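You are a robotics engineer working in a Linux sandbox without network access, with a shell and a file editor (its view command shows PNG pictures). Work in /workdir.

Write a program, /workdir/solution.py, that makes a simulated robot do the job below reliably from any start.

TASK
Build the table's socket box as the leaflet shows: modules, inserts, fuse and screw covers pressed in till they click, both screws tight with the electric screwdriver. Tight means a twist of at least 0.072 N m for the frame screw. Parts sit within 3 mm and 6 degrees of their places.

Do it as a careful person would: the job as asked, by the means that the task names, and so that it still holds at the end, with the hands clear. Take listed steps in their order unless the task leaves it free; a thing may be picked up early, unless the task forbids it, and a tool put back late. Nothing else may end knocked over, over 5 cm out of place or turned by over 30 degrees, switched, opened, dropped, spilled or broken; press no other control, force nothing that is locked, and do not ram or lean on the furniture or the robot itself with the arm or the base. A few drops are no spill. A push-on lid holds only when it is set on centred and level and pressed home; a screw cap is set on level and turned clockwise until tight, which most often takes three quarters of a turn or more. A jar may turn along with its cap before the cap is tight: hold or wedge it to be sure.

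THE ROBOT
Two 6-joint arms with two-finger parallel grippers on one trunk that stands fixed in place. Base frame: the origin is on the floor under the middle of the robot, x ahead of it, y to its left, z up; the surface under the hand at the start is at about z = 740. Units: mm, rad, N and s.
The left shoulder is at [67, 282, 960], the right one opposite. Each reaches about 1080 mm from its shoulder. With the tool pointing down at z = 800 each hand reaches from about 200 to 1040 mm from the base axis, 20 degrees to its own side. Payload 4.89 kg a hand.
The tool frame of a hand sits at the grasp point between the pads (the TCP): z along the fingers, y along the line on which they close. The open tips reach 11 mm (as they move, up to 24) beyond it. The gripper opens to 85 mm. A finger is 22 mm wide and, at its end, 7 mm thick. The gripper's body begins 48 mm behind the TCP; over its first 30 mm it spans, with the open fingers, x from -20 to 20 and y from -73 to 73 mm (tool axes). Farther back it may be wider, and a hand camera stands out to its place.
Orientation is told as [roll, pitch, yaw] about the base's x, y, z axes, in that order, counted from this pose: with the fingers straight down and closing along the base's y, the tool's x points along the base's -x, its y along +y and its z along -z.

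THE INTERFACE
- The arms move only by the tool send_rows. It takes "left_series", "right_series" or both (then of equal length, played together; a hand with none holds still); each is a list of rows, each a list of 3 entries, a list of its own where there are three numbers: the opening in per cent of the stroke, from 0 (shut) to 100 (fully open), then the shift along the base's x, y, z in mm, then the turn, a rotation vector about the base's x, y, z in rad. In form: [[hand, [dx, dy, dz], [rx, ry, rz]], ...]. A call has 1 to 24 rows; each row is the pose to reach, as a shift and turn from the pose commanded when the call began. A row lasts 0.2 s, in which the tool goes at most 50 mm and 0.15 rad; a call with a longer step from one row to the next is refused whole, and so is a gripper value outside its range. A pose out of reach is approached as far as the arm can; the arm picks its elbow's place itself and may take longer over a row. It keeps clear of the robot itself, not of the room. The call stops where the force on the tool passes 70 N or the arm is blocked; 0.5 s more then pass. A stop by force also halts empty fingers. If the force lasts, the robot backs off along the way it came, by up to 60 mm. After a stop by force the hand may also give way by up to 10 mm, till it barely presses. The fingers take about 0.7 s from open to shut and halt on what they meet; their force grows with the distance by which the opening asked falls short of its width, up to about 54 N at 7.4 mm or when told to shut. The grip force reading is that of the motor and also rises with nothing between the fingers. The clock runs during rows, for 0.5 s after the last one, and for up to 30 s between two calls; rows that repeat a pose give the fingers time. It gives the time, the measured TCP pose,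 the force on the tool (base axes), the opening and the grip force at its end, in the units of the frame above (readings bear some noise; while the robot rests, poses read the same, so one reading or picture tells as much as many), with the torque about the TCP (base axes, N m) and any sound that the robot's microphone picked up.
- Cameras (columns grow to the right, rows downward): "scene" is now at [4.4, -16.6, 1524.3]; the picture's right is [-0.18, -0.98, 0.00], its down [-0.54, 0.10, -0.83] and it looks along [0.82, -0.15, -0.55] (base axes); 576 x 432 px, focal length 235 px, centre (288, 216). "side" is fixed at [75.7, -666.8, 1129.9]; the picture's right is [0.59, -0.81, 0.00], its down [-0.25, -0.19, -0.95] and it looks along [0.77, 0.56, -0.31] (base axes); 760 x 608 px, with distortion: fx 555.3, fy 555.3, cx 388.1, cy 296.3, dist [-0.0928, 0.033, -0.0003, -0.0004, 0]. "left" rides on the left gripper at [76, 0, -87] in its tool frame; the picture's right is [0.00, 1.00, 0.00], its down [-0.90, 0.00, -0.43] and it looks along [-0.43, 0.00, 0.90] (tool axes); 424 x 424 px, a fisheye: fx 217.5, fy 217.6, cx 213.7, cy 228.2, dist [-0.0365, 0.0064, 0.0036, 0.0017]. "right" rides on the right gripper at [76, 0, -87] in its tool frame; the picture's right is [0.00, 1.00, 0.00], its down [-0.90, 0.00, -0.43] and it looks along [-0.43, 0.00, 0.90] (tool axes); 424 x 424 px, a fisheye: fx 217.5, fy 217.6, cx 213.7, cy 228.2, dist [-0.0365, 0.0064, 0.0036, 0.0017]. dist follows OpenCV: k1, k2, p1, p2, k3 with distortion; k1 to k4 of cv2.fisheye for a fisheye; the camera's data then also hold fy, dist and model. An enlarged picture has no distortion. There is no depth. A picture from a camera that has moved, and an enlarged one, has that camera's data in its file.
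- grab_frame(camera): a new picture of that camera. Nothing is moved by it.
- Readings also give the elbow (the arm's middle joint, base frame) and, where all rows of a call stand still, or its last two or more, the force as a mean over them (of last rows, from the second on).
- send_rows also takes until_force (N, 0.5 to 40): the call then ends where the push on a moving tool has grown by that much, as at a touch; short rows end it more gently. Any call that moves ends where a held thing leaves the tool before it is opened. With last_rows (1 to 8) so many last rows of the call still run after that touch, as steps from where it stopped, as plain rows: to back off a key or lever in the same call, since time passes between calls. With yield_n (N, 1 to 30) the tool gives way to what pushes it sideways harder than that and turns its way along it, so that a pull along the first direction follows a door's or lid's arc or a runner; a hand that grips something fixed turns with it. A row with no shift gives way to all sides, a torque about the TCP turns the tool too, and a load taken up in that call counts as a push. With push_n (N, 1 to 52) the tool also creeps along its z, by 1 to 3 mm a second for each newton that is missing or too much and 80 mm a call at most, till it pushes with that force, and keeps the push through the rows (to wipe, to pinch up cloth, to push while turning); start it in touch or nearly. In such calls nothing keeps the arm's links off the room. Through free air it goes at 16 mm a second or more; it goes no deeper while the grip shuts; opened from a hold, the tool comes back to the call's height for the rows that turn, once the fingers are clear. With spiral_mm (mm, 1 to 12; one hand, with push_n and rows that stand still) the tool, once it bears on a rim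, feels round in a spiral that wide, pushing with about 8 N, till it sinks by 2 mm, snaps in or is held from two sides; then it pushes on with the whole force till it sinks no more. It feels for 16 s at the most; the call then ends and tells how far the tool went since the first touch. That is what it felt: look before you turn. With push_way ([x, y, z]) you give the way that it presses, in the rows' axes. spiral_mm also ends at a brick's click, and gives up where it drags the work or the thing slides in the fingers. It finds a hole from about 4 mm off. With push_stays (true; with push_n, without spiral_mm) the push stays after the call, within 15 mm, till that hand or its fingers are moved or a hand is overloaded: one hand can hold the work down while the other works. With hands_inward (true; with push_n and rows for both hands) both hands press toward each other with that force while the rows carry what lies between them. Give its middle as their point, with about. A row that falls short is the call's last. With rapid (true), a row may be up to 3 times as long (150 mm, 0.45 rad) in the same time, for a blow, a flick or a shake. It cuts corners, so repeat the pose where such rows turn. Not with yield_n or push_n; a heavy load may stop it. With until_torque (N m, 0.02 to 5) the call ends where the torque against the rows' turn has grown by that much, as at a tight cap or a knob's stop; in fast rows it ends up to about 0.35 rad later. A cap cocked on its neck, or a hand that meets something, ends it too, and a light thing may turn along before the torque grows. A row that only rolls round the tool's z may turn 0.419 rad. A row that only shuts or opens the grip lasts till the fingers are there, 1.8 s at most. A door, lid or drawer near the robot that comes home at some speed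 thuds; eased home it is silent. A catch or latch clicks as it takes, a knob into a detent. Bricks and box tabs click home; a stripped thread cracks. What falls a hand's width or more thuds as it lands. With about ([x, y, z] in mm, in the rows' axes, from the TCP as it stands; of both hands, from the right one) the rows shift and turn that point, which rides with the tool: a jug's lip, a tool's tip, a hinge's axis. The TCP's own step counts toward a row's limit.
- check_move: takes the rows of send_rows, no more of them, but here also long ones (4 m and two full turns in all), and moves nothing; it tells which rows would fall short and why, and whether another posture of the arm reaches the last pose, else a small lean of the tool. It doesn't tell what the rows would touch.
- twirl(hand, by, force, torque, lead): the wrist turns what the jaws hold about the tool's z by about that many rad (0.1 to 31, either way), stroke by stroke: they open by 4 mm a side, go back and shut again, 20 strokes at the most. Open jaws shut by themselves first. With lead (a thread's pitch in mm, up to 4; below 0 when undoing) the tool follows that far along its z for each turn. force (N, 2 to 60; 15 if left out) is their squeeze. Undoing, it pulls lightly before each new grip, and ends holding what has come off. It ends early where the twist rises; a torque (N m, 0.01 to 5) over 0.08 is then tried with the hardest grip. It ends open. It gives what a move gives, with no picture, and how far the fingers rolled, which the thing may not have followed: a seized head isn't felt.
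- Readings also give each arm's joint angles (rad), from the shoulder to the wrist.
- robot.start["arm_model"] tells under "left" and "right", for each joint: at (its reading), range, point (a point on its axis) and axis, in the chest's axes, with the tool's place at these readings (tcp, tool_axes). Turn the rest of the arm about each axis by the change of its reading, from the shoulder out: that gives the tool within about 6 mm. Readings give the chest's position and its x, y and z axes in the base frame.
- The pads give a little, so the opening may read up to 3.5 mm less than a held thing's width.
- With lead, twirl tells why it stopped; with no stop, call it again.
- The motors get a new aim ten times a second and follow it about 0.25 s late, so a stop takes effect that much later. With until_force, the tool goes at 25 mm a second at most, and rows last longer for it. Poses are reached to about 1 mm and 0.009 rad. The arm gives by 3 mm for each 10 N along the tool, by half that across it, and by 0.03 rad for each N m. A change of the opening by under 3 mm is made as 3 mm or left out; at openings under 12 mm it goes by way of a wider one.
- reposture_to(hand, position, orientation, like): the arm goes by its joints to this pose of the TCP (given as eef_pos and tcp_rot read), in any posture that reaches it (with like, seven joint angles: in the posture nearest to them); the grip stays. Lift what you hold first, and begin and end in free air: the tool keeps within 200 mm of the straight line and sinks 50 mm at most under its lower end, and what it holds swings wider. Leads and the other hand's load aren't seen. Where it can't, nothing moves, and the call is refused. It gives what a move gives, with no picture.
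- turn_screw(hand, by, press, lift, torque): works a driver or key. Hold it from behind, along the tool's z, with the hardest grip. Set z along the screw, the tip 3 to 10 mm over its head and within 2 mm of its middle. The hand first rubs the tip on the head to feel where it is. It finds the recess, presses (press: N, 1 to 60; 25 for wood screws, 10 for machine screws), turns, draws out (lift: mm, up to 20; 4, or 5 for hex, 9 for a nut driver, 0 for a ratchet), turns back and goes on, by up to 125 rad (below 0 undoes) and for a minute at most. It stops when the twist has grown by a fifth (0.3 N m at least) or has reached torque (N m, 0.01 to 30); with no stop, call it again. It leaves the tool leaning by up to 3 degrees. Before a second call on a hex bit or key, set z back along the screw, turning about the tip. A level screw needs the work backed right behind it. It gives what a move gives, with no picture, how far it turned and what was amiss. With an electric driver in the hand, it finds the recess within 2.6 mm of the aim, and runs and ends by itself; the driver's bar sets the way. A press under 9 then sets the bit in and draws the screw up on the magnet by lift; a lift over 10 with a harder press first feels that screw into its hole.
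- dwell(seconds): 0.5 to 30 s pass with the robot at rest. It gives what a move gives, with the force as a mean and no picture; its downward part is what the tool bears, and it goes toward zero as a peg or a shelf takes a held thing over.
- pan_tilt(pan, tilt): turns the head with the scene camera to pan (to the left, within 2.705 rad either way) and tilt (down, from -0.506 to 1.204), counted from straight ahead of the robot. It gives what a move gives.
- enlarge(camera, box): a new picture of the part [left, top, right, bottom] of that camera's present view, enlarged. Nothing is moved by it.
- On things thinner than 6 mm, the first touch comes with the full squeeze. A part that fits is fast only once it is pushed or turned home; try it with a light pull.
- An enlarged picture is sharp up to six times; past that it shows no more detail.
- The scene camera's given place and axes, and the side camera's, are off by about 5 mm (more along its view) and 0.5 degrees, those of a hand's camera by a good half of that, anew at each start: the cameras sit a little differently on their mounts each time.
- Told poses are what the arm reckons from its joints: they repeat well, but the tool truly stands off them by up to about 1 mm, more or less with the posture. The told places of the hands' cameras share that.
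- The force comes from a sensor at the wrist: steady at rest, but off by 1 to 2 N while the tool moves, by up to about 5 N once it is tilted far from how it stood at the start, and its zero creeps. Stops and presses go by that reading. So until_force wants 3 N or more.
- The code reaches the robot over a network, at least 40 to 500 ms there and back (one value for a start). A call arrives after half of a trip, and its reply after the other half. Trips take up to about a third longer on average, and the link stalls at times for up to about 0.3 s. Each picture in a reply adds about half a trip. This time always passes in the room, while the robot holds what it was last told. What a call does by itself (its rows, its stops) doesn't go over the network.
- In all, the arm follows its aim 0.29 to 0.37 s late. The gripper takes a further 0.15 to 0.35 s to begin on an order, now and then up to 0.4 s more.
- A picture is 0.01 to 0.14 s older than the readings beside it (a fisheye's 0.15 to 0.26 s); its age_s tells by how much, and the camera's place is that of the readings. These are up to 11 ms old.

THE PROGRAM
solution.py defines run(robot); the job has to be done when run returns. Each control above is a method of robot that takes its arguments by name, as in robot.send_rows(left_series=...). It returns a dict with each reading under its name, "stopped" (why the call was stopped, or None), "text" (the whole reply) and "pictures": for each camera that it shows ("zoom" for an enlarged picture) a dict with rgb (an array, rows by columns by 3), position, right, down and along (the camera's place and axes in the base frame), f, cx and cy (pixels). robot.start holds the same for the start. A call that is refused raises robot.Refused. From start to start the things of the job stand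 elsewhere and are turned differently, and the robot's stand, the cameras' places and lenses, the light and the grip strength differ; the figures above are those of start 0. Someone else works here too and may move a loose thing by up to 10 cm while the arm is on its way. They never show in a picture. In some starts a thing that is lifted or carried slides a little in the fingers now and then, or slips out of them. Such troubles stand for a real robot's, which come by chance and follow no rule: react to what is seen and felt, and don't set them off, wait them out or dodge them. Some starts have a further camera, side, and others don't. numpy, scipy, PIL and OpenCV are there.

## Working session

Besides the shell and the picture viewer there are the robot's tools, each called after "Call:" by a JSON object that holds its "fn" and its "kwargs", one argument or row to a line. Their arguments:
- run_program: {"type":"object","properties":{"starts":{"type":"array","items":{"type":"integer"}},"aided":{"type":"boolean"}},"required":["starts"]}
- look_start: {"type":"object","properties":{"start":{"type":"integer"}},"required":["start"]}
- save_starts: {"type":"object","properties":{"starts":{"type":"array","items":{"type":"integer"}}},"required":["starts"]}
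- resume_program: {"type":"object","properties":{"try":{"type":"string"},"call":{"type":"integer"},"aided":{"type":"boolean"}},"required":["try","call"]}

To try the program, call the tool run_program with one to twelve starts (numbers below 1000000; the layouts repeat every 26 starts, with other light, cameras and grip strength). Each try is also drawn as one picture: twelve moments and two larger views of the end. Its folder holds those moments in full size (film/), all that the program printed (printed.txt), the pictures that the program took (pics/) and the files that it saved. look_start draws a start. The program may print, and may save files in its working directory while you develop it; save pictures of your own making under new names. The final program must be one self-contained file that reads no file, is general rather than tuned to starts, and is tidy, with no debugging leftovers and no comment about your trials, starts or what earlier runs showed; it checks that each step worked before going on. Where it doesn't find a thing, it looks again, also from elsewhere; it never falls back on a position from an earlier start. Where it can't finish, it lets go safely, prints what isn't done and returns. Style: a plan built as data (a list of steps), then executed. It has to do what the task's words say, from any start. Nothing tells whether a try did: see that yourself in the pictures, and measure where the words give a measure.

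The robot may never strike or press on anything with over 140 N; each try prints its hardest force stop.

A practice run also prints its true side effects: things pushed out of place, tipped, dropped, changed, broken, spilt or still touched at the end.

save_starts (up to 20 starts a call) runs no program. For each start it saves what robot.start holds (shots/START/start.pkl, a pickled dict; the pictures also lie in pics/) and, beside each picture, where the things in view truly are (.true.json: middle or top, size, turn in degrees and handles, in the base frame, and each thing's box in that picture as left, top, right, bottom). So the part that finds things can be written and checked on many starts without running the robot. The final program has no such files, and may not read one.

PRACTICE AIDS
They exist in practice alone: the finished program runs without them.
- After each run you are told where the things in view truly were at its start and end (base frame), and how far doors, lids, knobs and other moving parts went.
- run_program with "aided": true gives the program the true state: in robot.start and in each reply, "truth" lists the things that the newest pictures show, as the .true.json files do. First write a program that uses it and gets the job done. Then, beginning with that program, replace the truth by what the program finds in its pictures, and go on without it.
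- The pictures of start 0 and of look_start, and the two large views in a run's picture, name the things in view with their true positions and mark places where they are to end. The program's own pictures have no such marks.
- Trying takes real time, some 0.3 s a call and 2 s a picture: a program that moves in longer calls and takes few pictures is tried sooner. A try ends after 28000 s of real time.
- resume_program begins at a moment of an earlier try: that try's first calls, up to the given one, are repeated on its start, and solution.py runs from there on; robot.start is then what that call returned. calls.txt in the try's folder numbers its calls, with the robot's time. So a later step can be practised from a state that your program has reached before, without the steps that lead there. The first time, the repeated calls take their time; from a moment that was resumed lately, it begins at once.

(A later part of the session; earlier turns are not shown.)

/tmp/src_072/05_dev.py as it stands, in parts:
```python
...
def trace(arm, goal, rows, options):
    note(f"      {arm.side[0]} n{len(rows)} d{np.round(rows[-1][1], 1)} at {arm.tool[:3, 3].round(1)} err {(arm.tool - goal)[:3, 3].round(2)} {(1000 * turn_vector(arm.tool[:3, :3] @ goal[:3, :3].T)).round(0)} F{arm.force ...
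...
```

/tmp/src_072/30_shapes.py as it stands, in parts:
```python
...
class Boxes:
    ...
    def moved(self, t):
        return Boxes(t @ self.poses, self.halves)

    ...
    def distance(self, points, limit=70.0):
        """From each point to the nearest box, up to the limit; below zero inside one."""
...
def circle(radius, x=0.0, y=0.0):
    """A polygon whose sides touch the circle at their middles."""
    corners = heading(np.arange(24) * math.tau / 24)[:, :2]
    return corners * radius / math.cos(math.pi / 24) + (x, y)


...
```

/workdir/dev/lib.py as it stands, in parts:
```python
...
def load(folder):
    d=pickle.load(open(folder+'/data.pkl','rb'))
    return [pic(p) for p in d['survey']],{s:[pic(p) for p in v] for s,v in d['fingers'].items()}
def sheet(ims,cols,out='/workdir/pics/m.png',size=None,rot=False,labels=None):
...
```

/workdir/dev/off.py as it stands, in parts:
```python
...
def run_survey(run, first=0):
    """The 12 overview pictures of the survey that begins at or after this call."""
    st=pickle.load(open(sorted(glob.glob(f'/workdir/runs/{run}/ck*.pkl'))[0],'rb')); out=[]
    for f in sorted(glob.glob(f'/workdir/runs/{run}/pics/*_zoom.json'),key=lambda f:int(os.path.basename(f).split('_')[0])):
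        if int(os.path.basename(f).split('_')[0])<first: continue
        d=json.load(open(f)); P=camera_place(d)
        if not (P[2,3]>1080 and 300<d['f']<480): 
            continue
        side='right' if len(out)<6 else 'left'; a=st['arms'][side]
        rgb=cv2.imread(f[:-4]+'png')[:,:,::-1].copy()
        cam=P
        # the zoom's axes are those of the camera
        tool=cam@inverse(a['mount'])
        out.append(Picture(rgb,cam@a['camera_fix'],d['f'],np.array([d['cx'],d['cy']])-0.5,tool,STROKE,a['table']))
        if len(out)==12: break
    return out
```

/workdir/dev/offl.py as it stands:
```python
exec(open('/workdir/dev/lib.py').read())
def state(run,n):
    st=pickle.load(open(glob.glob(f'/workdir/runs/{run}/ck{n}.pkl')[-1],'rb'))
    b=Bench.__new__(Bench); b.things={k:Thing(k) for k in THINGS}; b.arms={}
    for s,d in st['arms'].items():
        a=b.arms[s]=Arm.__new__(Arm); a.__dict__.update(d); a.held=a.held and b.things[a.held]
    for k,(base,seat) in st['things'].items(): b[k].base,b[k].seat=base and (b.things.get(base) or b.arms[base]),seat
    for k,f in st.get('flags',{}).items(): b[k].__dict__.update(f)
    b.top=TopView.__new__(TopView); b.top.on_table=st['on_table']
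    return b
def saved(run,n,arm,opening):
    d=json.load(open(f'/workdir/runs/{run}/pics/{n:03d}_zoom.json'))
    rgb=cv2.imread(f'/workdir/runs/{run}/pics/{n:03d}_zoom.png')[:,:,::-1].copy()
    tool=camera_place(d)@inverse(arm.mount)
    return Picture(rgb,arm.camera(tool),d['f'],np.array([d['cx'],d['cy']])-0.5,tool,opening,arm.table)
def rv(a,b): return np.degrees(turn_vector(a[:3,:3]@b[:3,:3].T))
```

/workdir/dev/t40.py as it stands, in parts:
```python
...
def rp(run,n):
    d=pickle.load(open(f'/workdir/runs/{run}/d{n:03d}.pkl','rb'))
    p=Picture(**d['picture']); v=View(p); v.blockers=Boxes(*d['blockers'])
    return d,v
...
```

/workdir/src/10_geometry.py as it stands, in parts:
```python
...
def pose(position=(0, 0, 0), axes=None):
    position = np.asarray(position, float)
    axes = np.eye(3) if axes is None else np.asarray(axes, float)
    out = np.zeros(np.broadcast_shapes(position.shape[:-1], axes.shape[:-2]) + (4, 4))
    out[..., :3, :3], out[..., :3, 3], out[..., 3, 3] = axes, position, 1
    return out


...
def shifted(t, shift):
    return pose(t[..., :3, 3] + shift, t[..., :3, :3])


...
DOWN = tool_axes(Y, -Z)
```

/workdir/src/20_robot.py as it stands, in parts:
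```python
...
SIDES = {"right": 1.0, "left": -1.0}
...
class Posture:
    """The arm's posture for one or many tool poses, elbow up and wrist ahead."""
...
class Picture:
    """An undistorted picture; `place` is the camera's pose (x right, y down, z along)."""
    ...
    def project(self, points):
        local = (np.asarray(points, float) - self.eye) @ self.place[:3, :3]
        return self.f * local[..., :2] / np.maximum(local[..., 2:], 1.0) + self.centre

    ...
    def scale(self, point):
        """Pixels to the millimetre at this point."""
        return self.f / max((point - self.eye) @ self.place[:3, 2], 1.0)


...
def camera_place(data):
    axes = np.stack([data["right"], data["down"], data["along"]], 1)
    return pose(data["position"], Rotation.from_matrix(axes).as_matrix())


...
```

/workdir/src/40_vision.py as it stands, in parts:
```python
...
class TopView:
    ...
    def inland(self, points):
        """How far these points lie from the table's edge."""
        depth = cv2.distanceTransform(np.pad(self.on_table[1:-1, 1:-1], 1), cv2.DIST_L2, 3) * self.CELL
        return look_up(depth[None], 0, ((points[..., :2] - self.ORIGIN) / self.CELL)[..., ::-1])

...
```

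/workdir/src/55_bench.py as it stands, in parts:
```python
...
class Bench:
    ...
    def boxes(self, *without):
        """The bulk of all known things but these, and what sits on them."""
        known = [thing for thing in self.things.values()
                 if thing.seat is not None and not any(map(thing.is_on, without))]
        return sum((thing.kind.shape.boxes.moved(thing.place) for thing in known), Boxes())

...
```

```bash
cd /workdir; grep -v '^      ' runs/075_start90/trace.txt | grep -v '    draw' | sed -n '/17 tighten/,/19 put/p' | cut -c1-200; for s in 86 87 89 90 91 92 93 94 95 96 97; do echo -n "$s: "; grep -c 'tighten nudge' runs/075_start$s/trace.txt; done
```

```text
ck 710 17 tighten the screw 1
driver: r w42 45>45 c1.6
  #118 confirm driver 0.90 [-2.2 -1.9  0.7]
  take: touched None floor 185.0 force [-5. -0.  0.]
  take: width 42.0 force [-5.  0.  0.] seat [-0.3  0.8 -0.1]
  bit height 0.9
  #119 head housing 0.82 [11.4 -5.3 -0. ]
  #120 head driver 0.76 [-2.6  3.7  0.1] [12. -1. -5.]
  tighten nudge [0. 0.] at [-0.4  0.5] depth -0.1 height 7.1  [-5.2 -0.7 -2.4]
  tighten nudge [3. 0.] at [ 2.9 -0.8] depth 7.9 height -0.9  [-4.6 -1.  -1.9]
  tighten nudge [-3.5 -1. ] at [-4.3 -0.2] depth 1.7 height -0.0 heard: click [-6.3 -0.6  9. ]
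ck 749 18 tighten the screw 2
  bit height -1.0
  #121 head housing 0.81 [11.4 -6.2  0. ]
  #122 head driver 0.78 [ 0.  -0.9  0. ] [  7.   2. -21.]
  tighten nudge [0. 0.] at [ 0.1 -0.5] depth -0.0 height 7.0  [-4.7 -1.  -2.2]
  tighten nudge [-3.  1.] at [-2.8 -0.2] depth 0.8 height 6.2  [-4.3 -1.3 -1.8]
  tighten nudge [0.  2.5] at [-0.3  2. ] depth 0.2 height 6.8  [-4.2 -0.9 -2.1]
  tighten nudge [2. 0.] at [2.6 1.2] depth 6.0 height -1.5  [-5.1  1.2  6.7]
  tighten nudge [-2.  -2.5] at [-1.2 -1.3] depth 7.6 height -0.6  [-4.5 -0.9 -1.9]
  tighten nudge [-3.5  3. ] at [-3.5  2.3] depth 8.5 height -1.5  [-4.4 -0.7 -2. ]
  tighten nudge [-1.5 -3. ] at [-1.1 -2. ] depth 7.6 height -0.6  [-4.5 -1.2 -2.6]
  tighten nudge [-1.5  4. ] at [-2.3  4. ] depth 2.7 height -1.5  [-6.   1.   7.6]
  tighten nudge [1.  3.5] at [0.6 4.4] depth 0.7 height 6.3  [-4.4 -1.  -2.4]
  tighten nudge [2.5 2.5] at [2.1 0.8] depth 7.0 height -1.9  [-6.3  0.4  8.2]
  tighten nudge [-3.5  3. ] at [-4.2  2.6] depth 9.3 height -2.3  [-4.4 -1.4 -1.9]
  tighten nudge [1.  3.5] at [0.7 4.3] depth 8.9 height -1.9  [-4.6 -1.2 -1.6]
  tighten nudge [-4.5  2. ] at [-3.3  2.1] depth 9.2 height -2.2  [-5.3 -1.  -1.6]
  tighten nudge [3.  1.5] at [2.2 2.5] depth 9.0 height -2.0  [-4.5 -1.1 -2.2]
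  bit height 1.4
  #123 head stand 0.88 [10.  -4.1  0. ]
  #124 head driver 0.57 [-5.7 -5.8 -0. ] [-4.  1. 13.]
  hole [0. 0.] None
  in: touched True sunk 10.5 of 67.2 force [-4. -0. -2.] 
  push 0: sunk 19.9 moved [-0.6 -0.4 -9.4]  
  push 0: sunk 34.2 moved [ -0.4   0.3 -14.3]  
  push 0: sunk 37.2 moved [-0.4 -0.3 -3. ]  
  push 0: sunk 38.9 moved [-0.5 -0.2 -1.7]  
  push 0: sunk 39.9 moved [ 0.  -0.1 -1. ]  
  push 3: sunk 63.3 moved [  2.    1.1 -23.4]  it sank and bears again, or i 
driver: r w42 45>45 c2.7
  #125 confirm driver 0.87 [ 2.  -0.8  1.2]
  take: touched None floor 184.3 force [-5. -1.  1.]
  take: width 42.0 force [-4. -1.  1.] seat [-0.8 -0.4  0.3]
  bit height 0.1
  #126 head housing 0.81 [11.3 -5.9  0. ]
  #127 head driver 0.77 [-3.8 -0.8  0. ] [  2.   0. -13.]
  tighten nudge [0. 0.] at [0.6 1. ] depth 0.1 height 6.9  [-4.5 -0.8 -1.6]
  tighten nudge [-2.5 -0.5] at [-3.9 -1.3] depth 0.1 height 6.9  [-4.1 -1.4 -1.7]
  tighten nudge [-0.5 -1.5] at [-0.6 -0.8] depth 2.9 height -0.2 heard: click [-5.1 -0.8  8.7]
ck 957 19 put in the driver
86: 2
87: 4
89: 4
90: 20
91: 10
92: 4
93: 5
94: 3
95: 3
96: 2
97: 3
```

```bash
cd /workdir; grep -v '^      ' runs/075_start92/trace.txt | sed -n '/8 fit carrier/,/ 9 fit/p;/13 fit/,/14 fit/p' | cut -c1-200; grep -v '^      ' runs/075_start87/trace.txt | sed -n '/16 put/,/17 tig/p' | cut -c1-200
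```

```text
ck 306 8 fit carrier the beige carrier
  #51 inspect beige carrier 0.91 lead 5.0 [ 1.  -0.3 -1.2] true-est [0.1 0.5 1.2] tilt 0/0
  #52 inspect purple insert 0.79 lead 3.2 [ 0.1 -1.3 -0. ] true-est [ 2.1  1.3 -0.5] tilt 90/90
purple insert: r w17 15>15 c4.3 via [ 734. -280.] z0
  #53 confirm purple insert 0.87 [2.5 3.1 0.3]
  take: touched None floor 6.3 force [ 2. -2.  0.]
  take: width 16.8 force [ 2. -2.  0.] seat [-0.2  0.1 -0.2]
  #54 held 0.72 [-0.7  0.   0.6] -0.0 true-est [ 0.8 -1.5  0.2] tilt 91/90
  set down True -0.2
  #55 inspect purple insert 0.92 lead 5.0 [-0.1 -0.5 -1.6] true-est [ 1.2 -0.5  1.1] tilt 90/90
purple insert: l w17 60>-30 c2.5
  #56 confirm purple insert 0.81 [ 0.8 -1.1 -0.1]
  take: touched 6.5 floor 0.7 force [-2. -2. -1.]
found purple insert 0.77 [ 731. -278.  753.]
found aloft 0.59 [ 726. -289.  801.]
  #57 inspect beige carrier 0.96 lead 5.0 [-0.4  0.3 -1. ] true-est [1.2 0.1 1. ] tilt 0/0
  #58 inspect purple insert 0.85 lead 1.2 [1.8 0.3 0.4] true-est [ 2.5 -3.3 -6.4] tilt 90/179
  #59 round purple insert 0.92 lead 2.6 [ 4.1 -3.3 -6.8] true-est [0.2 0.3 0.8] tilt 90/90
purple insert: l w17 -30>60 c2.6
  #63 confirm purple insert 0.95 [-0.9  0.9 -1. ]
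  take: touched -0.5 floor 0.6 force [-1. -2.  1.]
  take: width 16.8 force [-1. -1.  1.] seat [-0.4 -0.2 -0.1]
found purple insert 0.88 [816. 285. 749.]
found aloft 0.00 False
  #64 inspect beige carrier 0.95 lead 5.0 [-0.  -0.2 -0.9] true-est [0.9 0.2 0.9] tilt 0/0
  #65 inspect purple insert 0.12 lead 0.8 [-0.7 10.5  0. ] 
  #66 round purple insert 0.23 lead 0.6 [23.7 28.8  0. ] true-est [-8.9 14.3  4.5] tilt 0/90
found purple insert 0.94 [742. 286. 749.]
found aloft 0.51 [731. 283. 801.]
  #70 inspect beige carrier 0.95 lead 5.0 [ 0.1 -0.1 -1. ] true-est [0.9 0.2 1. ] tilt 0/0
  #71 inspect purple insert 0.90 lead 4.8 [ 2.6  1.7 -3.6] true-est [-1.7 -1.3  3.1] tilt 90/90
  #72 round purple insert 0.90 lead 4.9 [ 0.   0.  -0.9] true-est [0.8 0.4 0.4] tilt 90/90
purple insert: l w15 -30>60 c2.7 via [734. 248.] z1
  #76 confirm purple insert 0.85 [-1.3 -0.4 -2.1]
  take: touched -0.2 floor 2.6 force [-3. -1.  1.]
  take: width 14.4 force [-2. -1.  0.] seat [ 0.   0.1 -0.2]
  #77 held 0.64 [-0.4 -0.  -0.2] 0.0 true-est [-0.6 -1.2  2.7] tilt 0/0
  set down True -2.2
  #78 inspect purple insert 0.77 lead 1.5 [-0.  -1.8  0. ] true-est [-0.7 -0.3 -0. ] tilt 0/0
purple insert: l w15 0>0 c0.1
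  #79 confirm purple insert 0.75 [-1.4 -0.9  0.1]
  take: touched None floor 16.8 force [-1.  0.  0.]
  take: width 14.4 force [-1.  0.  0.] seat [ 0.2  0.3 -0.5]
  #80 held 0.82 [-0.1  0.3 -0.2] 0.0 true-est [ 1.1 -0.4  0.6] tilt 1/0
  #81 confirm beige carrier 0.90 [ 0.2  0.2 -0.8]
  line up [-0.33 -0.23 -1.29] 0.006
  in: touched False sunk 14.8 of 14.8 force [-0. -0.  0.] 
  #82 confirm beige carrier 0.86 [ 0.4 -1.4 -1. ]
  nip left w17 stands 2.80 face 0.1
  #83 held 0.89 [-0.1 -0.1  0.1] -0.0 true-est [-0.2  0.3  1. ] tilt 1/0
  set down True -0.6
  #84 inspect beige carrier 0.95 lead 5.0 [-0.3  0.6 -1.1] true-est [1.3 0.5 1.1] tilt 0/0
beige carrier: l w45 0>0 c0.1
  #85 confirm beige carrier 0.86 [ 0.7 -0.2 -1. ]
  take: touched None floor 30.9 force [-0. -0.  0.]
  take: width 44.8 force [-0. -0.  0.] seat [ 0.4 -0.3  0.2]
  #86 held 0.80 [ 0.1 -0.1  0. ] 0.0 true-est [ 0.6 -0.3  0.9] tilt 0/0
  #87 confirm housing 0.90 [ 0.9  0.2 -0.6]
  line up [0.23 0.39 0.35] 0.009
  in: touched True sunk 13.7 of 29.4 force [0. 0. 0.] 
  press left lean 0: first 18.2, at 30 N -0.7 [-7.  2. 27.] heard: snap
ck 583 9 fit in the fuse
ck 720 13 fit in the green insert
  #111 inspect green insert 0.68 lead 2.1 [ 0.5  0.1 -1.9] true-est [0.7 0.4 1.4] tilt 90/90
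  #112 round green insert 0.79 lead 5.0 [ 0.8  0.4 -2.4] true-est [0.3 0.1 1.9] tilt 90/90
green insert: r w17 0>0 c4.4 via [ 734. -328.] z0
  #116 confirm green insert 0.92 [-0.4 -0.4 -1.7]
  take: touched None floor 6.5 force [ 1. -0. -1.]
  take: width 16.8 force [ 1. -0. -1.] seat [ 0.  -0.2 -0.1]
  #117 held 0.91 [ 0.1 -0.  -0.1] -0.0 true-est [0.4 0.4 1.5] tilt 90/90
  set down True -1.5
  #118 inspect green insert 0.90 lead 5.0 [ 0.4 -0.9 -0.6] true-est [-0.5  1.2  0.1] tilt 90/89
green insert: l w17 60>-30 c2.5
  #119 confirm green insert 0.87 [-0.5  1.3  0.6]
  take: touched 4.1 floor 1.3 force [-2. -2. -1.]
found green insert 0.85 [ 732. -328.  747.]
found aloft 0.68 [ 725. -328.  802.]
  #120 inspect green insert 0.90 lead 5.0 [ 1.   1.3 -0.3] true-est [ 1.1 -1.4 -0.2] tilt 90/91
  #121 round green insert 0.92 lead 4.7 [ 1.5 -0.3 -2.2] true-est [0.7 0.2 1.7] tilt 90/90
green insert: l w17 -30>60 c2.7
  #125 confirm green insert 0.95 [-0.2  0.6 -1. ]
  take: touched -0.3 floor 0.6 force [-1. -1.  2.]
  take: width 16.8 force [-2. -1.  1.] seat [ 0.2  0.  -0.4]
  #126 held 0.84 [-1.2 -0.1  0.7] 0.0 true-est [-0.2  0.9  0.8] tilt 1/0
  #127 confirm housing 0.94 [ 1.5 -0.5 -0. ]
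  base 0.88 [-0. -0.  0.]
  line up [ 0.71 -0.71  2.79] 0.010
  #128 held 0.77 [ 0. -0. -0.] -0.0 true-est [0.  1.5 1.1] tilt 1/0
  #129 confirm housing 0.96 [-0.2  0.  -0.1]
  base 0.94 [ 0. -0.  0.]
  line up [-0.37 -0.03  0.02] 0.005
  in: touched False sunk 10.5 of 11.1 force [-3. -2. -0.] 
  press left lean 0: first 0.2, at 20 N -1.3 [-5.  2. 19.] heard: snap
ck 851 14 fit in the frame
ck 842 16 put in the screw 2
  #138 inspect screw 2 0.44 lead 0.8 [2.9 0.5 0. ] true-est [-0.5  0.9 -0.8] tilt 81/81
  #139 round screw 2 0.55 lead 2.7 [ 1.9  0.7 -0.5] true-est [ 0.5  0.7 -0.3] tilt 81/81
screw 2: r w9 9>9 c4.0 via [ 734. -104.] z0
  #143 confirm screw 2 0.44 [ 1.2 -0.2 -0. ]
  take: touched -0.3 floor 1.9 force [ 2. -2. -1.]
  take: width 8.8 force [ 1. -1. -1.] seat [-0.2 -0.1  0.3]
  #144 held 0.64 [-0.1 -0.  -0.1] 0.0 true-est [ 0.  -0.  -0.5] tilt 81/81
  set down True -0.1
  #145 inspect screw 2 0.52 lead 0.3 [ 0.5  4.5 -0.1] true-est [ 0.2 -1.6 -0.7] tilt 81/81
  #146 round screw 2 0.54 lead 2.2 [ 0.5  2.5 -0.5] true-est [ 0.2  0.4 -0.2] tilt 81/81
screw 2: l w9 51>-30 c2.1
  #150 confirm screw 2 0.63 [0.9 1.3 0.1]
  take: touched -0.4 floor 1.0 force [1. 1. 2.]
  take: width 8.8 force [1. 1. 0.] seat [-0.3  0.7 -0.2]
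  #151 held 0.59 [-0.4  0.3 -0.2] -0.0 true-est [ 0.9 -0.7  0.7] tilt 2/0
  #152 confirm housing 0.81 [-0.1  0.3 -0.4]
  base 0.73 [0.3 0.1 0. ]
  line up [-0.62  0.37  0.09] 0.003
  in: touched False sunk 4.5 of 5.1 force [ 1. -1.  1.] 
ck 947 17 tighten the screw 1
```

```bash
cd /workdir; grep -n -A9 '#56 confirm\|#119 confirm' runs/075_start92/trace.txt | cut -c1-190; grep -B3 -A3 'the held thing left' runs/075_start92/trace.txt runs/075_start87/trace.txt | cut -c1-220 | sed 's/runs.075_//'; grep -h 'take: touched' runs/07[25]_start*/trace.txt | awk '$3!="None" && ($3>1.5 || $3<-1.5)'
```

```text
400:  #56 confirm purple insert 0.81 [ 0.8 -1.1 -0.1]
401-      l n2 d[ 0.7 -1.1 -0.2] at [ 726.2 -257.2  782.2] err [ 0.    0.02 -0.37] [2. 5. 4.] F[-2. -2. -0.] w24.8   
402-      l n20 d[  0.    0.  -27.1] at [ 728.6 -258.3  768. ] err [ 2.4  -1.08 12.56] [ -5. -10.   2.] F[-2. -2. -0.] w24.8 {'until_force': 4}  
403-      l n20 d[ -2.2   1.  -11.4] at [ 724.1 -259.1  779.7] err [-2.32 -1.78 23.12] [ -7. -17.   4.] F[-2. -2. -1.] w24.8 {'until_force': 4} stopped in row 8 (left hand): the arm was bloc
404-  take: touched 6.5 floor 0.7 force [-2. -2. -1.]
405-      r n2 d[0. 0. 0.] at [ 459.5 -450.  1049.6] err [-0.45  0.03 -0.32] [-2.  0. -2.] F[ 1. -1. -0.] w24.4   
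406-      l n4 d[ 0.  0. 30.] at [ 723.9 -258.9  809.7] err [-0.2  0.2  0. ] [ 0. -0. -0.] F[-3. -2. -1.] w24.8   
407-      r n1 d[0. 0. 0.] at [ 459.6 -450.  1049.6] err [-0.27  0.03 -0.26] [-1.  0. -2.] F[ 1. -1. -1.] w85.2   
408-      l n20 d[-264.   709.   240.3] at [ 459.7  450.  1050.2] err [-0.3  0.   0.2] [-2. -3. -2.] F[-0. -1.  0.] w24.8   
409-      l n1 d[ 0.1  0.  -0.1] at [ 460.2  450.1 1050. ] err [0.2 0.1 0. ] [ 2.  2. -0.] F[-1. -0.  0.] w24.8   
--
848:  #119 confirm green insert 0.87 [-0.5  1.3  0.6]
849-      l n2 d[-0.4  1.3  0.5] at [ 726.6 -303.6  783.1] err [ 0.41 -0.26 -0.16] [ 0. -2.  2.] F[-2. -1. -1.] w24.8   
850-      l n20 d[  0.    0.  -27.7] at [ 725.8 -305.6  785.2] err [-0.46 -2.21 29.69] [-11. -24.   1.] F[-2. -2. -1.] w24.8 {'until_force': 4} stopped in row 20 (left hand): the arm was blo
851-      l n20 d[  0.2   0.9 -11.9] at [ 726.3 -304.9  773.5] err [ 0.32 -0.19  0.18] [-6. -1. -0.] F[-3. -2. -1.] w24.8 {'until_force': 4}  
852-      l n20 d[  0.   1. -12.] at [ 726.5 -305.5  771.5] err [ 0.33 -1.67 10.06] [ -6. -11.  -3.] F[-2. -2. -1.] w24.8 {'until_force': 4}  
853-      l n11 d[ -0.2   2.1 -16. ] at [ 723.7 -305.5  783.5] err [-2.56 -2.11 27.99] [-12. -17.   5.] F[-2. -2. -1.] w24.8 {'until_force': 4} stopped in row 3 (left hand): the arm was bloc
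854-      l n20 d[  1.1   0.9 -11.9] at [ 725.1 -304.9  771.8] err [ 0.31 -0.3   0.21] [-4.  2.  3.] F[-3. -2. -1.] w24.8 {'until_force': 4}  
855-      l n20 d[  0.9   1.  -12. ] at [ 726.8 -304.8  769.5] err [ 0.92 -1.1   9.83] [ -6. -15.   2.] F[-2. -2. -1.] w24.8 {'until_force': 4}  
856-      l n8 d[ -0.5   1.4 -14. ] at [ 721.1 -306.4  778.7] err [-5.16 -3.01 23.19] [ -9. -13.  -4.] F[-3. -2. -1.] w24.8 {'until_force': 4} stopped in row 3 (left hand): the arm was block
857-      l n20 d[  2.6   1.5 -11.6] at [ 723.5 -305.   767.5] err [-0.18 -0.11  0.4 ] [-4. -6. -2.] F[-3. -1. -1.] w24.8 {'until_force': 4}  
start92/trace.txt-      r n5 d[0. 0. 0.] at [ 818.3 -143.8  824.7] err [-0.2 -0.1 -1.9] [ 0. -3.  0.] F[-5. -2. 29.] w32.8 {'push_n': 30, 'push_way': [0, 0, -1]}  
start92/trace.txt-      r n5 d[0. 0. 0.] at [ 819.1 -143.9  813.7] err [  0.8  -0.1 -11. ] [5. 0. 0.] F[-7. -3. 38.] w34.0 {'push_n': 40, 'push_way': [0, 0, -1]}  ['heard: snap']
start92/trace.txt-  press right lean 0: first 19.6, at 40 N -1.2 [-7. -3. 38.] heard: snap
start92/trace.txt:      r n6 d[-0.9 -0.8 42.2] at [ 817.2 -145.3  833.6] err [ -0.97  -0.63 -22.28] [1. 1. 3.] F[ 0. -1. -1.] w30.4  stopped in row 5 (right hand): the held thing left the tool; the commanded pos
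start92/trace.txt-      r n5 d[ 1.   0.6 22.3] at [ 818.3 -144.7  855.7] err [ 0.13 -0.03 -0.18] [1. 1. 3.] F[ 0. -1. -1.] w30.4   
start92/trace.txt-ck 122 4 fit in the mains 1
start92/trace.txt-      r n13 d[-90.6 358.4 -24. ] at [727.1 213.4 831.8] err [-0.53 -0.34 -0.01] [ 2. -2.  1.] F[ 0. -1.  0.] w30.4   
--
start92/trace.txt-  take: width 16.8 force [-1. -1.  1.] seat [-0.4 -0.2 -0.1]
start92/trace.txt-      l n3 d[ 0.  0. 10.] at [ 727.4 -260.9  776.5] err [0.02 0.21 0.41] [ 2. -0. -0.] F[-1. -1. -1.] w16.8   
start92/trace.txt-      l n20 d[ 22.  349.9  25. ] at [749.6  88.5 801.4] err [ 0.26 -0.36  0.21] [ 0. -2. -4.] F[-2. -1. -1.] w16.8   
start92/trace.txt:      l n16 d[ 17.  271.1  30. ] at [763.6 313.5 811.4] err [ -2.75 -46.42 -19.79] [ -15. -172.  -78.] F[-3. -2. -0.] w0.0  stopped in row 14 (left hand): the held thing left the tool; the comm
start92/trace.txt-      r n2 d[0. 0. 0.] at [ 460.3 -450.  1050.2] err [0.25 0.   0.17] [-0.  2.  2.] F[ 1. -1. -0.] w85.2   
start92/trace.txt-      l n1 d[0. 0. 0.] at [763.7 313.4 811.4] err [ 0.1 -0.1  0. ] [ 1. -2.  1.] F[-3. -2. -1.] w0.0   
start92/trace.txt-      l n4 d[ 0.  0. 30.] at [763.8 313.4 840.8] err [ 0.15 -0.05 -0.6 ] [ 1. -1.  0.] F[-3. -2. -1.] w0.0   
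--
start87/trace.txt-      l n1 d[0. 0. 0.] at [765.9 373.7 791.9] err [ 0.11 -0.06  0.37] [-4.  1.  0.] F[ 0.  0. -0.] w44.9   
start87/trace.txt-  take: width 44.9 force [ 0.  0. -0.] seat [-0.3  0.2  0.4]
start87/trace.txt-      l n3 d[ 0.  0. 10.] at [766.1 373.8 801.3] err [ 0.29  0.05 -0.29] [-3.  1.  0.] F[-0.  0. -1.] w44.9   
start87/trace.txt:      l n20 d[ 146.1 -141.6   16.8] at [912.3 250.1 816.6] err [ 0.3  17.99 -1.69] [  1.   4. 283.] F[ 0.  0. -0.] w4.8  stopped in row 18 (left hand): the held thing left the tool; the command
start87/trace.txt-      r n2 d[0. 0. 0.] at [ 460.2 -449.8 1050.2] err [0.23 0.1  0.2 ] [-0.  3.  1.] F[ 1. -0. -0.] w0.0   
start87/trace.txt-      l n1 d[0. 0. 0.] at [912.4 250.1 816.6] err [0.1 0.  0. ] [-0. -0.  2.] F[ 0.  0. -0.] w0.0   
start87/trace.txt-      l n4 d[ 0.  0. 30.] at [912.2 249.9 846.8] err [-0.15 -0.2   0.2 ] [-0. -0.  1.] F[-0.  0. -1.] w0.0   
--
start87/trace.txt-      l n1 d[0. 0. 0.] at [671.7 425.9 791.9] err [ 0.11 -0.4   0.18] [ 1.  2. -2.] F[0. 1. 0.] w44.9   
start87/trace.txt-  take: width 44.9 force [0. 1. 0.] seat [-0.5  0.1  0.1]
start87/trace.txt-      l n3 d[ 0.  0. 10.] at [671.7 426.1 801.9] err [ 0.09 -0.13  0.15] [ 1.  1. -1.] F[-0.  0.  0.] w44.9   
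start87/trace.txt:      l n20 d[  97.8 -246.2   52.4] at [694.5 369.  851.8] err [-74.92 188.97  -2.34] [   0.   -5. 1549.] F[-0.  1. -0.] w12.8  stopped in row 6 (left hand): the held thing left the tool; the c
start87/trace.txt-      r n2 d[0. 0. 0.] at [ 459.6 -449.8 1049.9] err [-0.37  0.17 -0.02] [-2. -1. -3.] F[ 1. -0. -0.] w85.2   
start87/trace.txt-      l n1 d[0. 0. 0.] at [694.6 368.9 851.8] err [ 0.1 -0.1  0. ] [-2. -0.  2.] F[-0.  2. -0.] w0.0   
start87/trace.txt-      l n4 d[ 0.  0. 30.] at [694.5 368.9 882.1] err [-0.05 -0.05  0.3 ] [-1. -0.  1.] F[ 0.  1. -0.] w0.0   
  take: touched 11.8 floor 0.9 force [-3.  0. -1.]
  take: touched 6.5 floor 0.7 force [-2. -2. -1.]
  take: touched 4.1 floor 1.3 force [-2. -2. -1.]
```

```bash
cd /workdir; sed -n '403p;850p' runs/075_start92/trace.txt | cut -c100-500; grep -l 'take: touched 11.8' runs/07[25]_start*/trace.txt; grep -h -B5 'take: touched 11.8' runs/07[25]_start*/trace.txt | cut -c1-330; grep -c 'was blocked' runs/07[25]_start*/trace.txt | grep -v ':0'; cat > /tmp/a.py <<'E'
exec(open('/workdir/dev/offl.py').read())
for n in (56,119,63,125):
    d=pickle.load(open(f'/workdir/runs/075_start92/d{n:03d}.pkl','rb')); t=shifted(d['picture']['tool'],-22*Z)
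    p=Posture('left',t); print(n,t[:3,3],t[:3,2],t[:3,0],p.stretch,p.roll); print(p.centres.round())
    q=Posture('right',pose([460,-450,1050],DOWN)); print(np.linalg.norm(p.centres[:,None]-q.centres,axis=-1).min())
E
python3 /tmp/a.py
```

```text
 F[-2. -2. -1.] w24.8 {'until_force': 4} stopped in row 8 (left hand): the arm was blocked (forearm on something outside); the commanded pose is now the measured one 
 F[-2. -2. -1.] w24.8 {'until_force': 4} stopped in row 20 (left hand): the arm was blocked (forearm on something outside); the commanded pose is now the measured one 
runs/072_start82/trace.txt
  #51 confirm purple insert 0.87 [-0.2  0.5  0.2]
      l n2 d[-0.3  0.4  0.2] at [ 723.7 -175.7  782.6] err [ 0.38 -0.2  -0.3 ] [ 2. -4. -3.] F[-3.  0. -2.] w25.1   
      l n20 d[  0.    0.  -27.3] at [ 726.4 -177.2  773.4] err [ 3.02 -1.67 17.87] [ -5. -22.  -3.] F[-3.  0. -3.] w25.1 {'until_force': 4} stopped in row 19 (left hand): the arm was blocked (forearm on something outside); the commanded pose is now the measured one 
      l n20 d[ -1.9   1.1 -11.5] at [ 726.9 -177.5  772.7] err [ 2.45 -1.38 10.83] [ -6. -12.  -4.] F[-3.  0. -1.] w25.1 {'until_force': 4}  
      l n12 d[ -3.5   2.  -17.2] at [ 728.4 -177.8  774.8] err [ 5.02 -2.27 19.27] [-10. -27.  -4.] F[-3.  0. -1.] w25.1 {'until_force': 4} stopped in row 1 (left hand): the arm was blocked (forearm on something outside); the commanded pose is now the measured one 
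  take: touched 11.8 floor 0.9 force [-3.  0. -1.]
runs/072_start82/trace.txt:2
runs/075_start92/trace.txt:6
56 [ 725.4 -256.1  761. ] [ 0.28 -0.82 -0.5 ] [ 0.16 -0.47  0.87] 709.3412564361257 2.7123898486376836
[[658. -58. 882.]
 [650. -33. 897.]
 [631. -43. 843.]
 [592. -50. 803.]
 [613. -10. 803.]
 [640.  38. 803.]
 [668.  90. 803.]
 [638. 106. 836.]
 [608. 122. 869.]
 [578. 138. 901.]
 [544. 157. 939.]]
595.5364217154889
119 [ 726.4 -304.4  761.1] [ 0.26 -0.83 -0.5 ] [ 0.15 -0.48  0.87] 743.9593973443457 2.7331452431032695
[[ 662. -105.  882.]
 [ 655.  -80.  897.]
 [ 637.  -89.  842.]
 [ 598.  -94.  802.]
 [ 621.  -56.  802.]
 [ 650.   -9.  802.]
 [ 681.   41.  802.]
 [ 649.   61.  831.]
 [ 617.   80.  860.]
 [ 585.   99.  888.]
 [ 548.  122.  922.]]
571.5528749967676
63 [ 728.1 -262.   765.8] [ 0.16 -0.47 -0.87] [-0.28  0.82 -0.5 ] 746.4882324162555 -0.5971131111009941
[[ 689. -149.  976.]
 [ 684. -135. 1002.]
 [ 651. -124.  956.]
 [ 599. -120.  935.]
 [ 623.  -82.  935.]
 [ 653.  -36.  935.]
 [ 685.   13.  935.]
 [ 650.   36.  956.]
 [ 615.   59.  978.]
 [ 580.   82.  999.]
 [ 539.  109. 1024.]]
483.29504873313334
125 [ 727.3 -309.3  765.7] [ 0.17 -0.47 -0.87] [-0.29  0.82 -0.5 ] 778.5121270073148 -0.5438569286875842
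[[ 687. -195.  975.]
 [ 682. -181. 1001.]
 [ 650. -169.  954.]
 [ 599. -163.  933.]
 [ 625. -126.  933.]
 [ 657.  -82.  933.]
 [ 692.  -34.  933.]
 [ 656.   -8.  949.]
 [ 620.   18.  966.]
 [ 584.   43.  982.]
 [ 543.   73. 1001.]]
453.8079222255089
```

```bash
cd /workdir; cat > /tmp/a.py <<'E'
exec(open('/workdir/dev/offl.py').read())
for run,n,z,ck in (('075_start92',56,768,306),('075_start92',119,769.5,720),('072_start82',51,772.7,None)):
    d=pickle.load(open(f'/workdir/runs/{run}/d{n:03d}.pkl','rb')); t=d['picture']['tool'].copy(); t[2,3]=z
    p=Posture('left',t); print(run,n,t[:3,3],t[:3,2]); 
    if ck is None: ck=max(int(os.path.basename(f)[2:-4]) for f in glob.glob(f'/workdir/runs/{run}/ck*.pkl') if int(os.path.basename(f)[2:-4])<330)
    b=state(run,ck)
    for c in p.centres[2:9]:
        ds={k:th.kind.shape.boxes.moved(th.place).distance(c[None],200)[0] for k,th in b.things.items() if th.seat is not None}
        k=min(ds,key=ds.get); print('  ',c.round(),k,round(ds[k]),'inland',b.top.inland(c[None])[0].round())
# the lowest forearm in all shots
L=[]
for f in glob.glob('/workdir/runs/07[25]_start*/d*.pkl'):
    d=pickle.load(open(f,'rb'))
    if not d['label'].startswith('confirm'): continue
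    t=d['picture']['tool']
    if t[2,2]>-0.65:
        tr=open(os.path.dirname(f)+'/trace.txt').read(); n=int(os.path.basename(f)[1:-4]); i=tr.index(f'#{n} confirm'); ls=tr[i:i+1500].split('\n')[1:3]
        side={'l':'left','r':'right'}.get(ls[0].strip()[0])
        if side and ' at [' in ls[1]:
            z=float(ls[1].split(' at [')[1].split(']')[0].split()[2]); t=t.copy(); t[2,3]=z
            c=Posture(side,t).centres[6]; L.append((c[2].round(),c[:2].round().tolist(),side,f[14:],d['label']))
for l in sorted(L)[:22]: print(l)
E
python3 /tmp/a.py; python3 - <<'E'
import pickle
s=pickle.load(open('/workdir/shots/0/start.pkl','rb')); import pprint; pprint.pprint(s['arm_model']['left'],width=200)
E
```

```text
075_start92 56 [ 725.4 -256.1  768. ] [ 0.28 -0.82 -0.5 ]
   [631. -43. 850.] frame 121 inland 23.0
   [592. -50. 810.] screw 1 97 inland 0.0
   [613. -10. 810.] frame 106 inland 6.0
   [640.  38. 810.] frame 85 inland 31.0
   [668.  90. 810.] frame 67 inland 57.0
   [638. 106. 843.] frame 110 inland 29.0
   [608. 122. 875.] frame 154 inland 0.0
075_start92 119 [ 726.4 -304.4  769.5] [ 0.26 -0.83 -0.5 ]
   [637. -89. 850.] screw 1 104 inland 27.0
   [598. -94. 811.] screw 1 75 inland 0.0
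   [621. -56. 811.] screw 1 84 inland 13.0
   [650.  -9. 811.] frame 82 inland 40.0
   [681.  41. 811.] frame 65 inland 69.0
   [649.  61. 839.] frame 105 inland 38.0
   [617.  80. 868.] frame 146 inland 8.0
072_start82 51 [ 723.7 -175.7  772.7] [ 0.37 -0.79 -0.5 ]
   [608.  27. 854.] frame 125 inland 0.0
   [570.  16. 814.] frame 127 inland 0.0
   [588.  57. 814.] frame 107 inland 0.0
   [611. 108. 814.] frame 85 inland 2.0
   [635. 161. 814.] frame 69 inland 25.0
   [609. 173. 851.] frame 113 inland 0.0
   [583. 185. 889.] frame 157 inland 0.0
(np.float64(803.0), [574.0, -539.0], 'right', '075_start87/d112.pkl', 'confirm green insert 0.88')
(np.float64(805.0), [381.0, -615.0], 'right', '072_start82/d033.pkl', 'confirm blue insert 0.91')
(np.float64(807.0), [528.0, -413.0], 'right', '072_start75/d093.pkl', 'confirm yellow insert 0.90')
(np.float64(809.0), [412.0, -445.0], 'right', '072_start80/d081.pkl', 'confirm yellow insert 0.94')
(np.float64(810.0), [668.0, 90.0], 'left', '075_start92/d056.pkl', 'confirm purple insert 0.81')
(np.float64(811.0), [493.0, -252.0], 'right', '072_start76/d111.pkl', 'confirm green insert 0.89')
(np.float64(811.0), [631.0, 233.0], 'left', '072_start79/d049.pkl', 'confirm purple insert 0.73')
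(np.float64(812.0), [553.0, -150.0], 'left', '072_start84/d055.pkl', 'confirm fuse 0.87')
(np.float64(812.0), [558.0, -443.0], 'right', '072_start83/d062.pkl', 'confirm fuse 0.87')
(np.float64(814.0), [354.0, -653.0], 'right', '072_start85/d058.pkl', 'confirm purple insert 0.78')
(np.float64(815.0), [635.0, 161.0], 'left', '072_start82/d051.pkl', 'confirm purple insert 0.87')
(np.float64(816.0), [676.0, -336.0], 'right', '075_start93/d059.pkl', 'confirm fuse 0.85')
(np.float64(817.0), [770.0, -311.0], 'right', '075_start91/d087.pkl', 'confirm yellow insert 0.89')
(np.float64(818.0), [588.0, -170.0], 'left', '075_start86/d080.pkl', 'confirm green insert 0.86')
(np.float64(818.0), [659.0, -381.0], 'right', '072_start78/d060.pkl', 'confirm purple insert 0.85')
(np.float64(820.0), [445.0, -251.0], 'right', '075_start96/d088.pkl', 'confirm green insert 0.91')
(np.float64(822.0), [567.0, -107.0], 'left', '075_start93/d072.pkl', 'confirm yellow insert 0.90')
(np.float64(826.0), [681.0, 41.0], 'left', '075_start92/d119.pkl', 'confirm green insert 0.87')
(np.float64(830.0), [752.0, 160.0], 'left', '072_start74/d037.pkl', 'confirm blue insert 0.88')
(np.float64(834.0), [506.0, -263.0], 'right', '075_start88/d053.pkl', 'confirm purple insert 0.82')
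(np.float64(836.0), [720.0, 70.0], 'left', '075_start87/d037.pkl', 'confirm blue insert 0.89')
(np.float64(839.0), [458.0, -557.0], 'right', '075_start95/d091.pkl', 'confirm green insert 0.90')
{'at': [-0.05236, 0.14818, 0.0, 1.72473, 1.87326, 1.57027, -0.05061],
 'axis': [[0.0, 0.0, -1.0], [-0.0523, 0.9986, 0.0], [0.0, 0.0, 0.0], [-0.0523, 0.9986, 0.0], [0.0523, -0.9986, 0.0], [0.9986, 0.0523, 0.0003], [-0.0003, 0.0005, 1.0]],
 'point': [[60.0, 420.0, 0.0], [67.2, 282.2, 0.0], [67.2, 282.2, 0.0], [123.0, 416.3, 420.3], [496.8, 435.8, 303.7], [503.4, 309.0, 303.7], [603.3, 314.2, 203.7]],
 'range': [[-2.96706, 2.96706], [-1.65806, 1.95477], [0.0, 0.0], [0.03491, 2.86234], [-1.15192, 4.76475], [-2.96706, 2.96706], [-3.05433, 3.05433]],
 'slides': [False, False, False, False, False, False, False],
 'tcp': [603.3, 314.1, 61.7],
 'tool_axes': [[-1.0, -0.0016, -0.0003], [-0.0016, 1.0, -0.0005], [0.0003, -0.0005, -1.0]]}
```

```bash
cd /workdir; cat > /tmp/a.py <<'E'
exec(open('/workdir/dev/offl.py').read())
s=pickle.load(open('/workdir/shots/0/start.pkl','rb')); ims=[]
for cam in ('scene','side'):
    l=s['pictures'][cam]; p=Picture(np.asarray(l['rgb']),camera_place(l),l['f'],np.array([l['cx'],l['cy']])); im=cv2.resize(p.rgb,None,fx=1.6,fy=1.6)
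    for side in SIDES:
        t=pose(s[side+'_eef_pos'],DOWN); q=Posture(side,t)
        for c,r in zip(q.centres,q.radii): cv2.circle(im,tuple(int(v) for v in p.project(c)*1.6),int(r*p.scale(c)*1.6),(255,255,0),1)
    ims.append(im)
sheet(ims,2,size=900)
E
python3 /tmp/a.py; ls runs/075_start92/film
```

```text
00_0s.png
01_80s.png
02_145s.png
03_236s.png
04_373s.png
05_581s.png
06_953s.png
07_1181s.png
08_1454s.png
09_1791s.png
10_2203s.png
11_2702s.png
```

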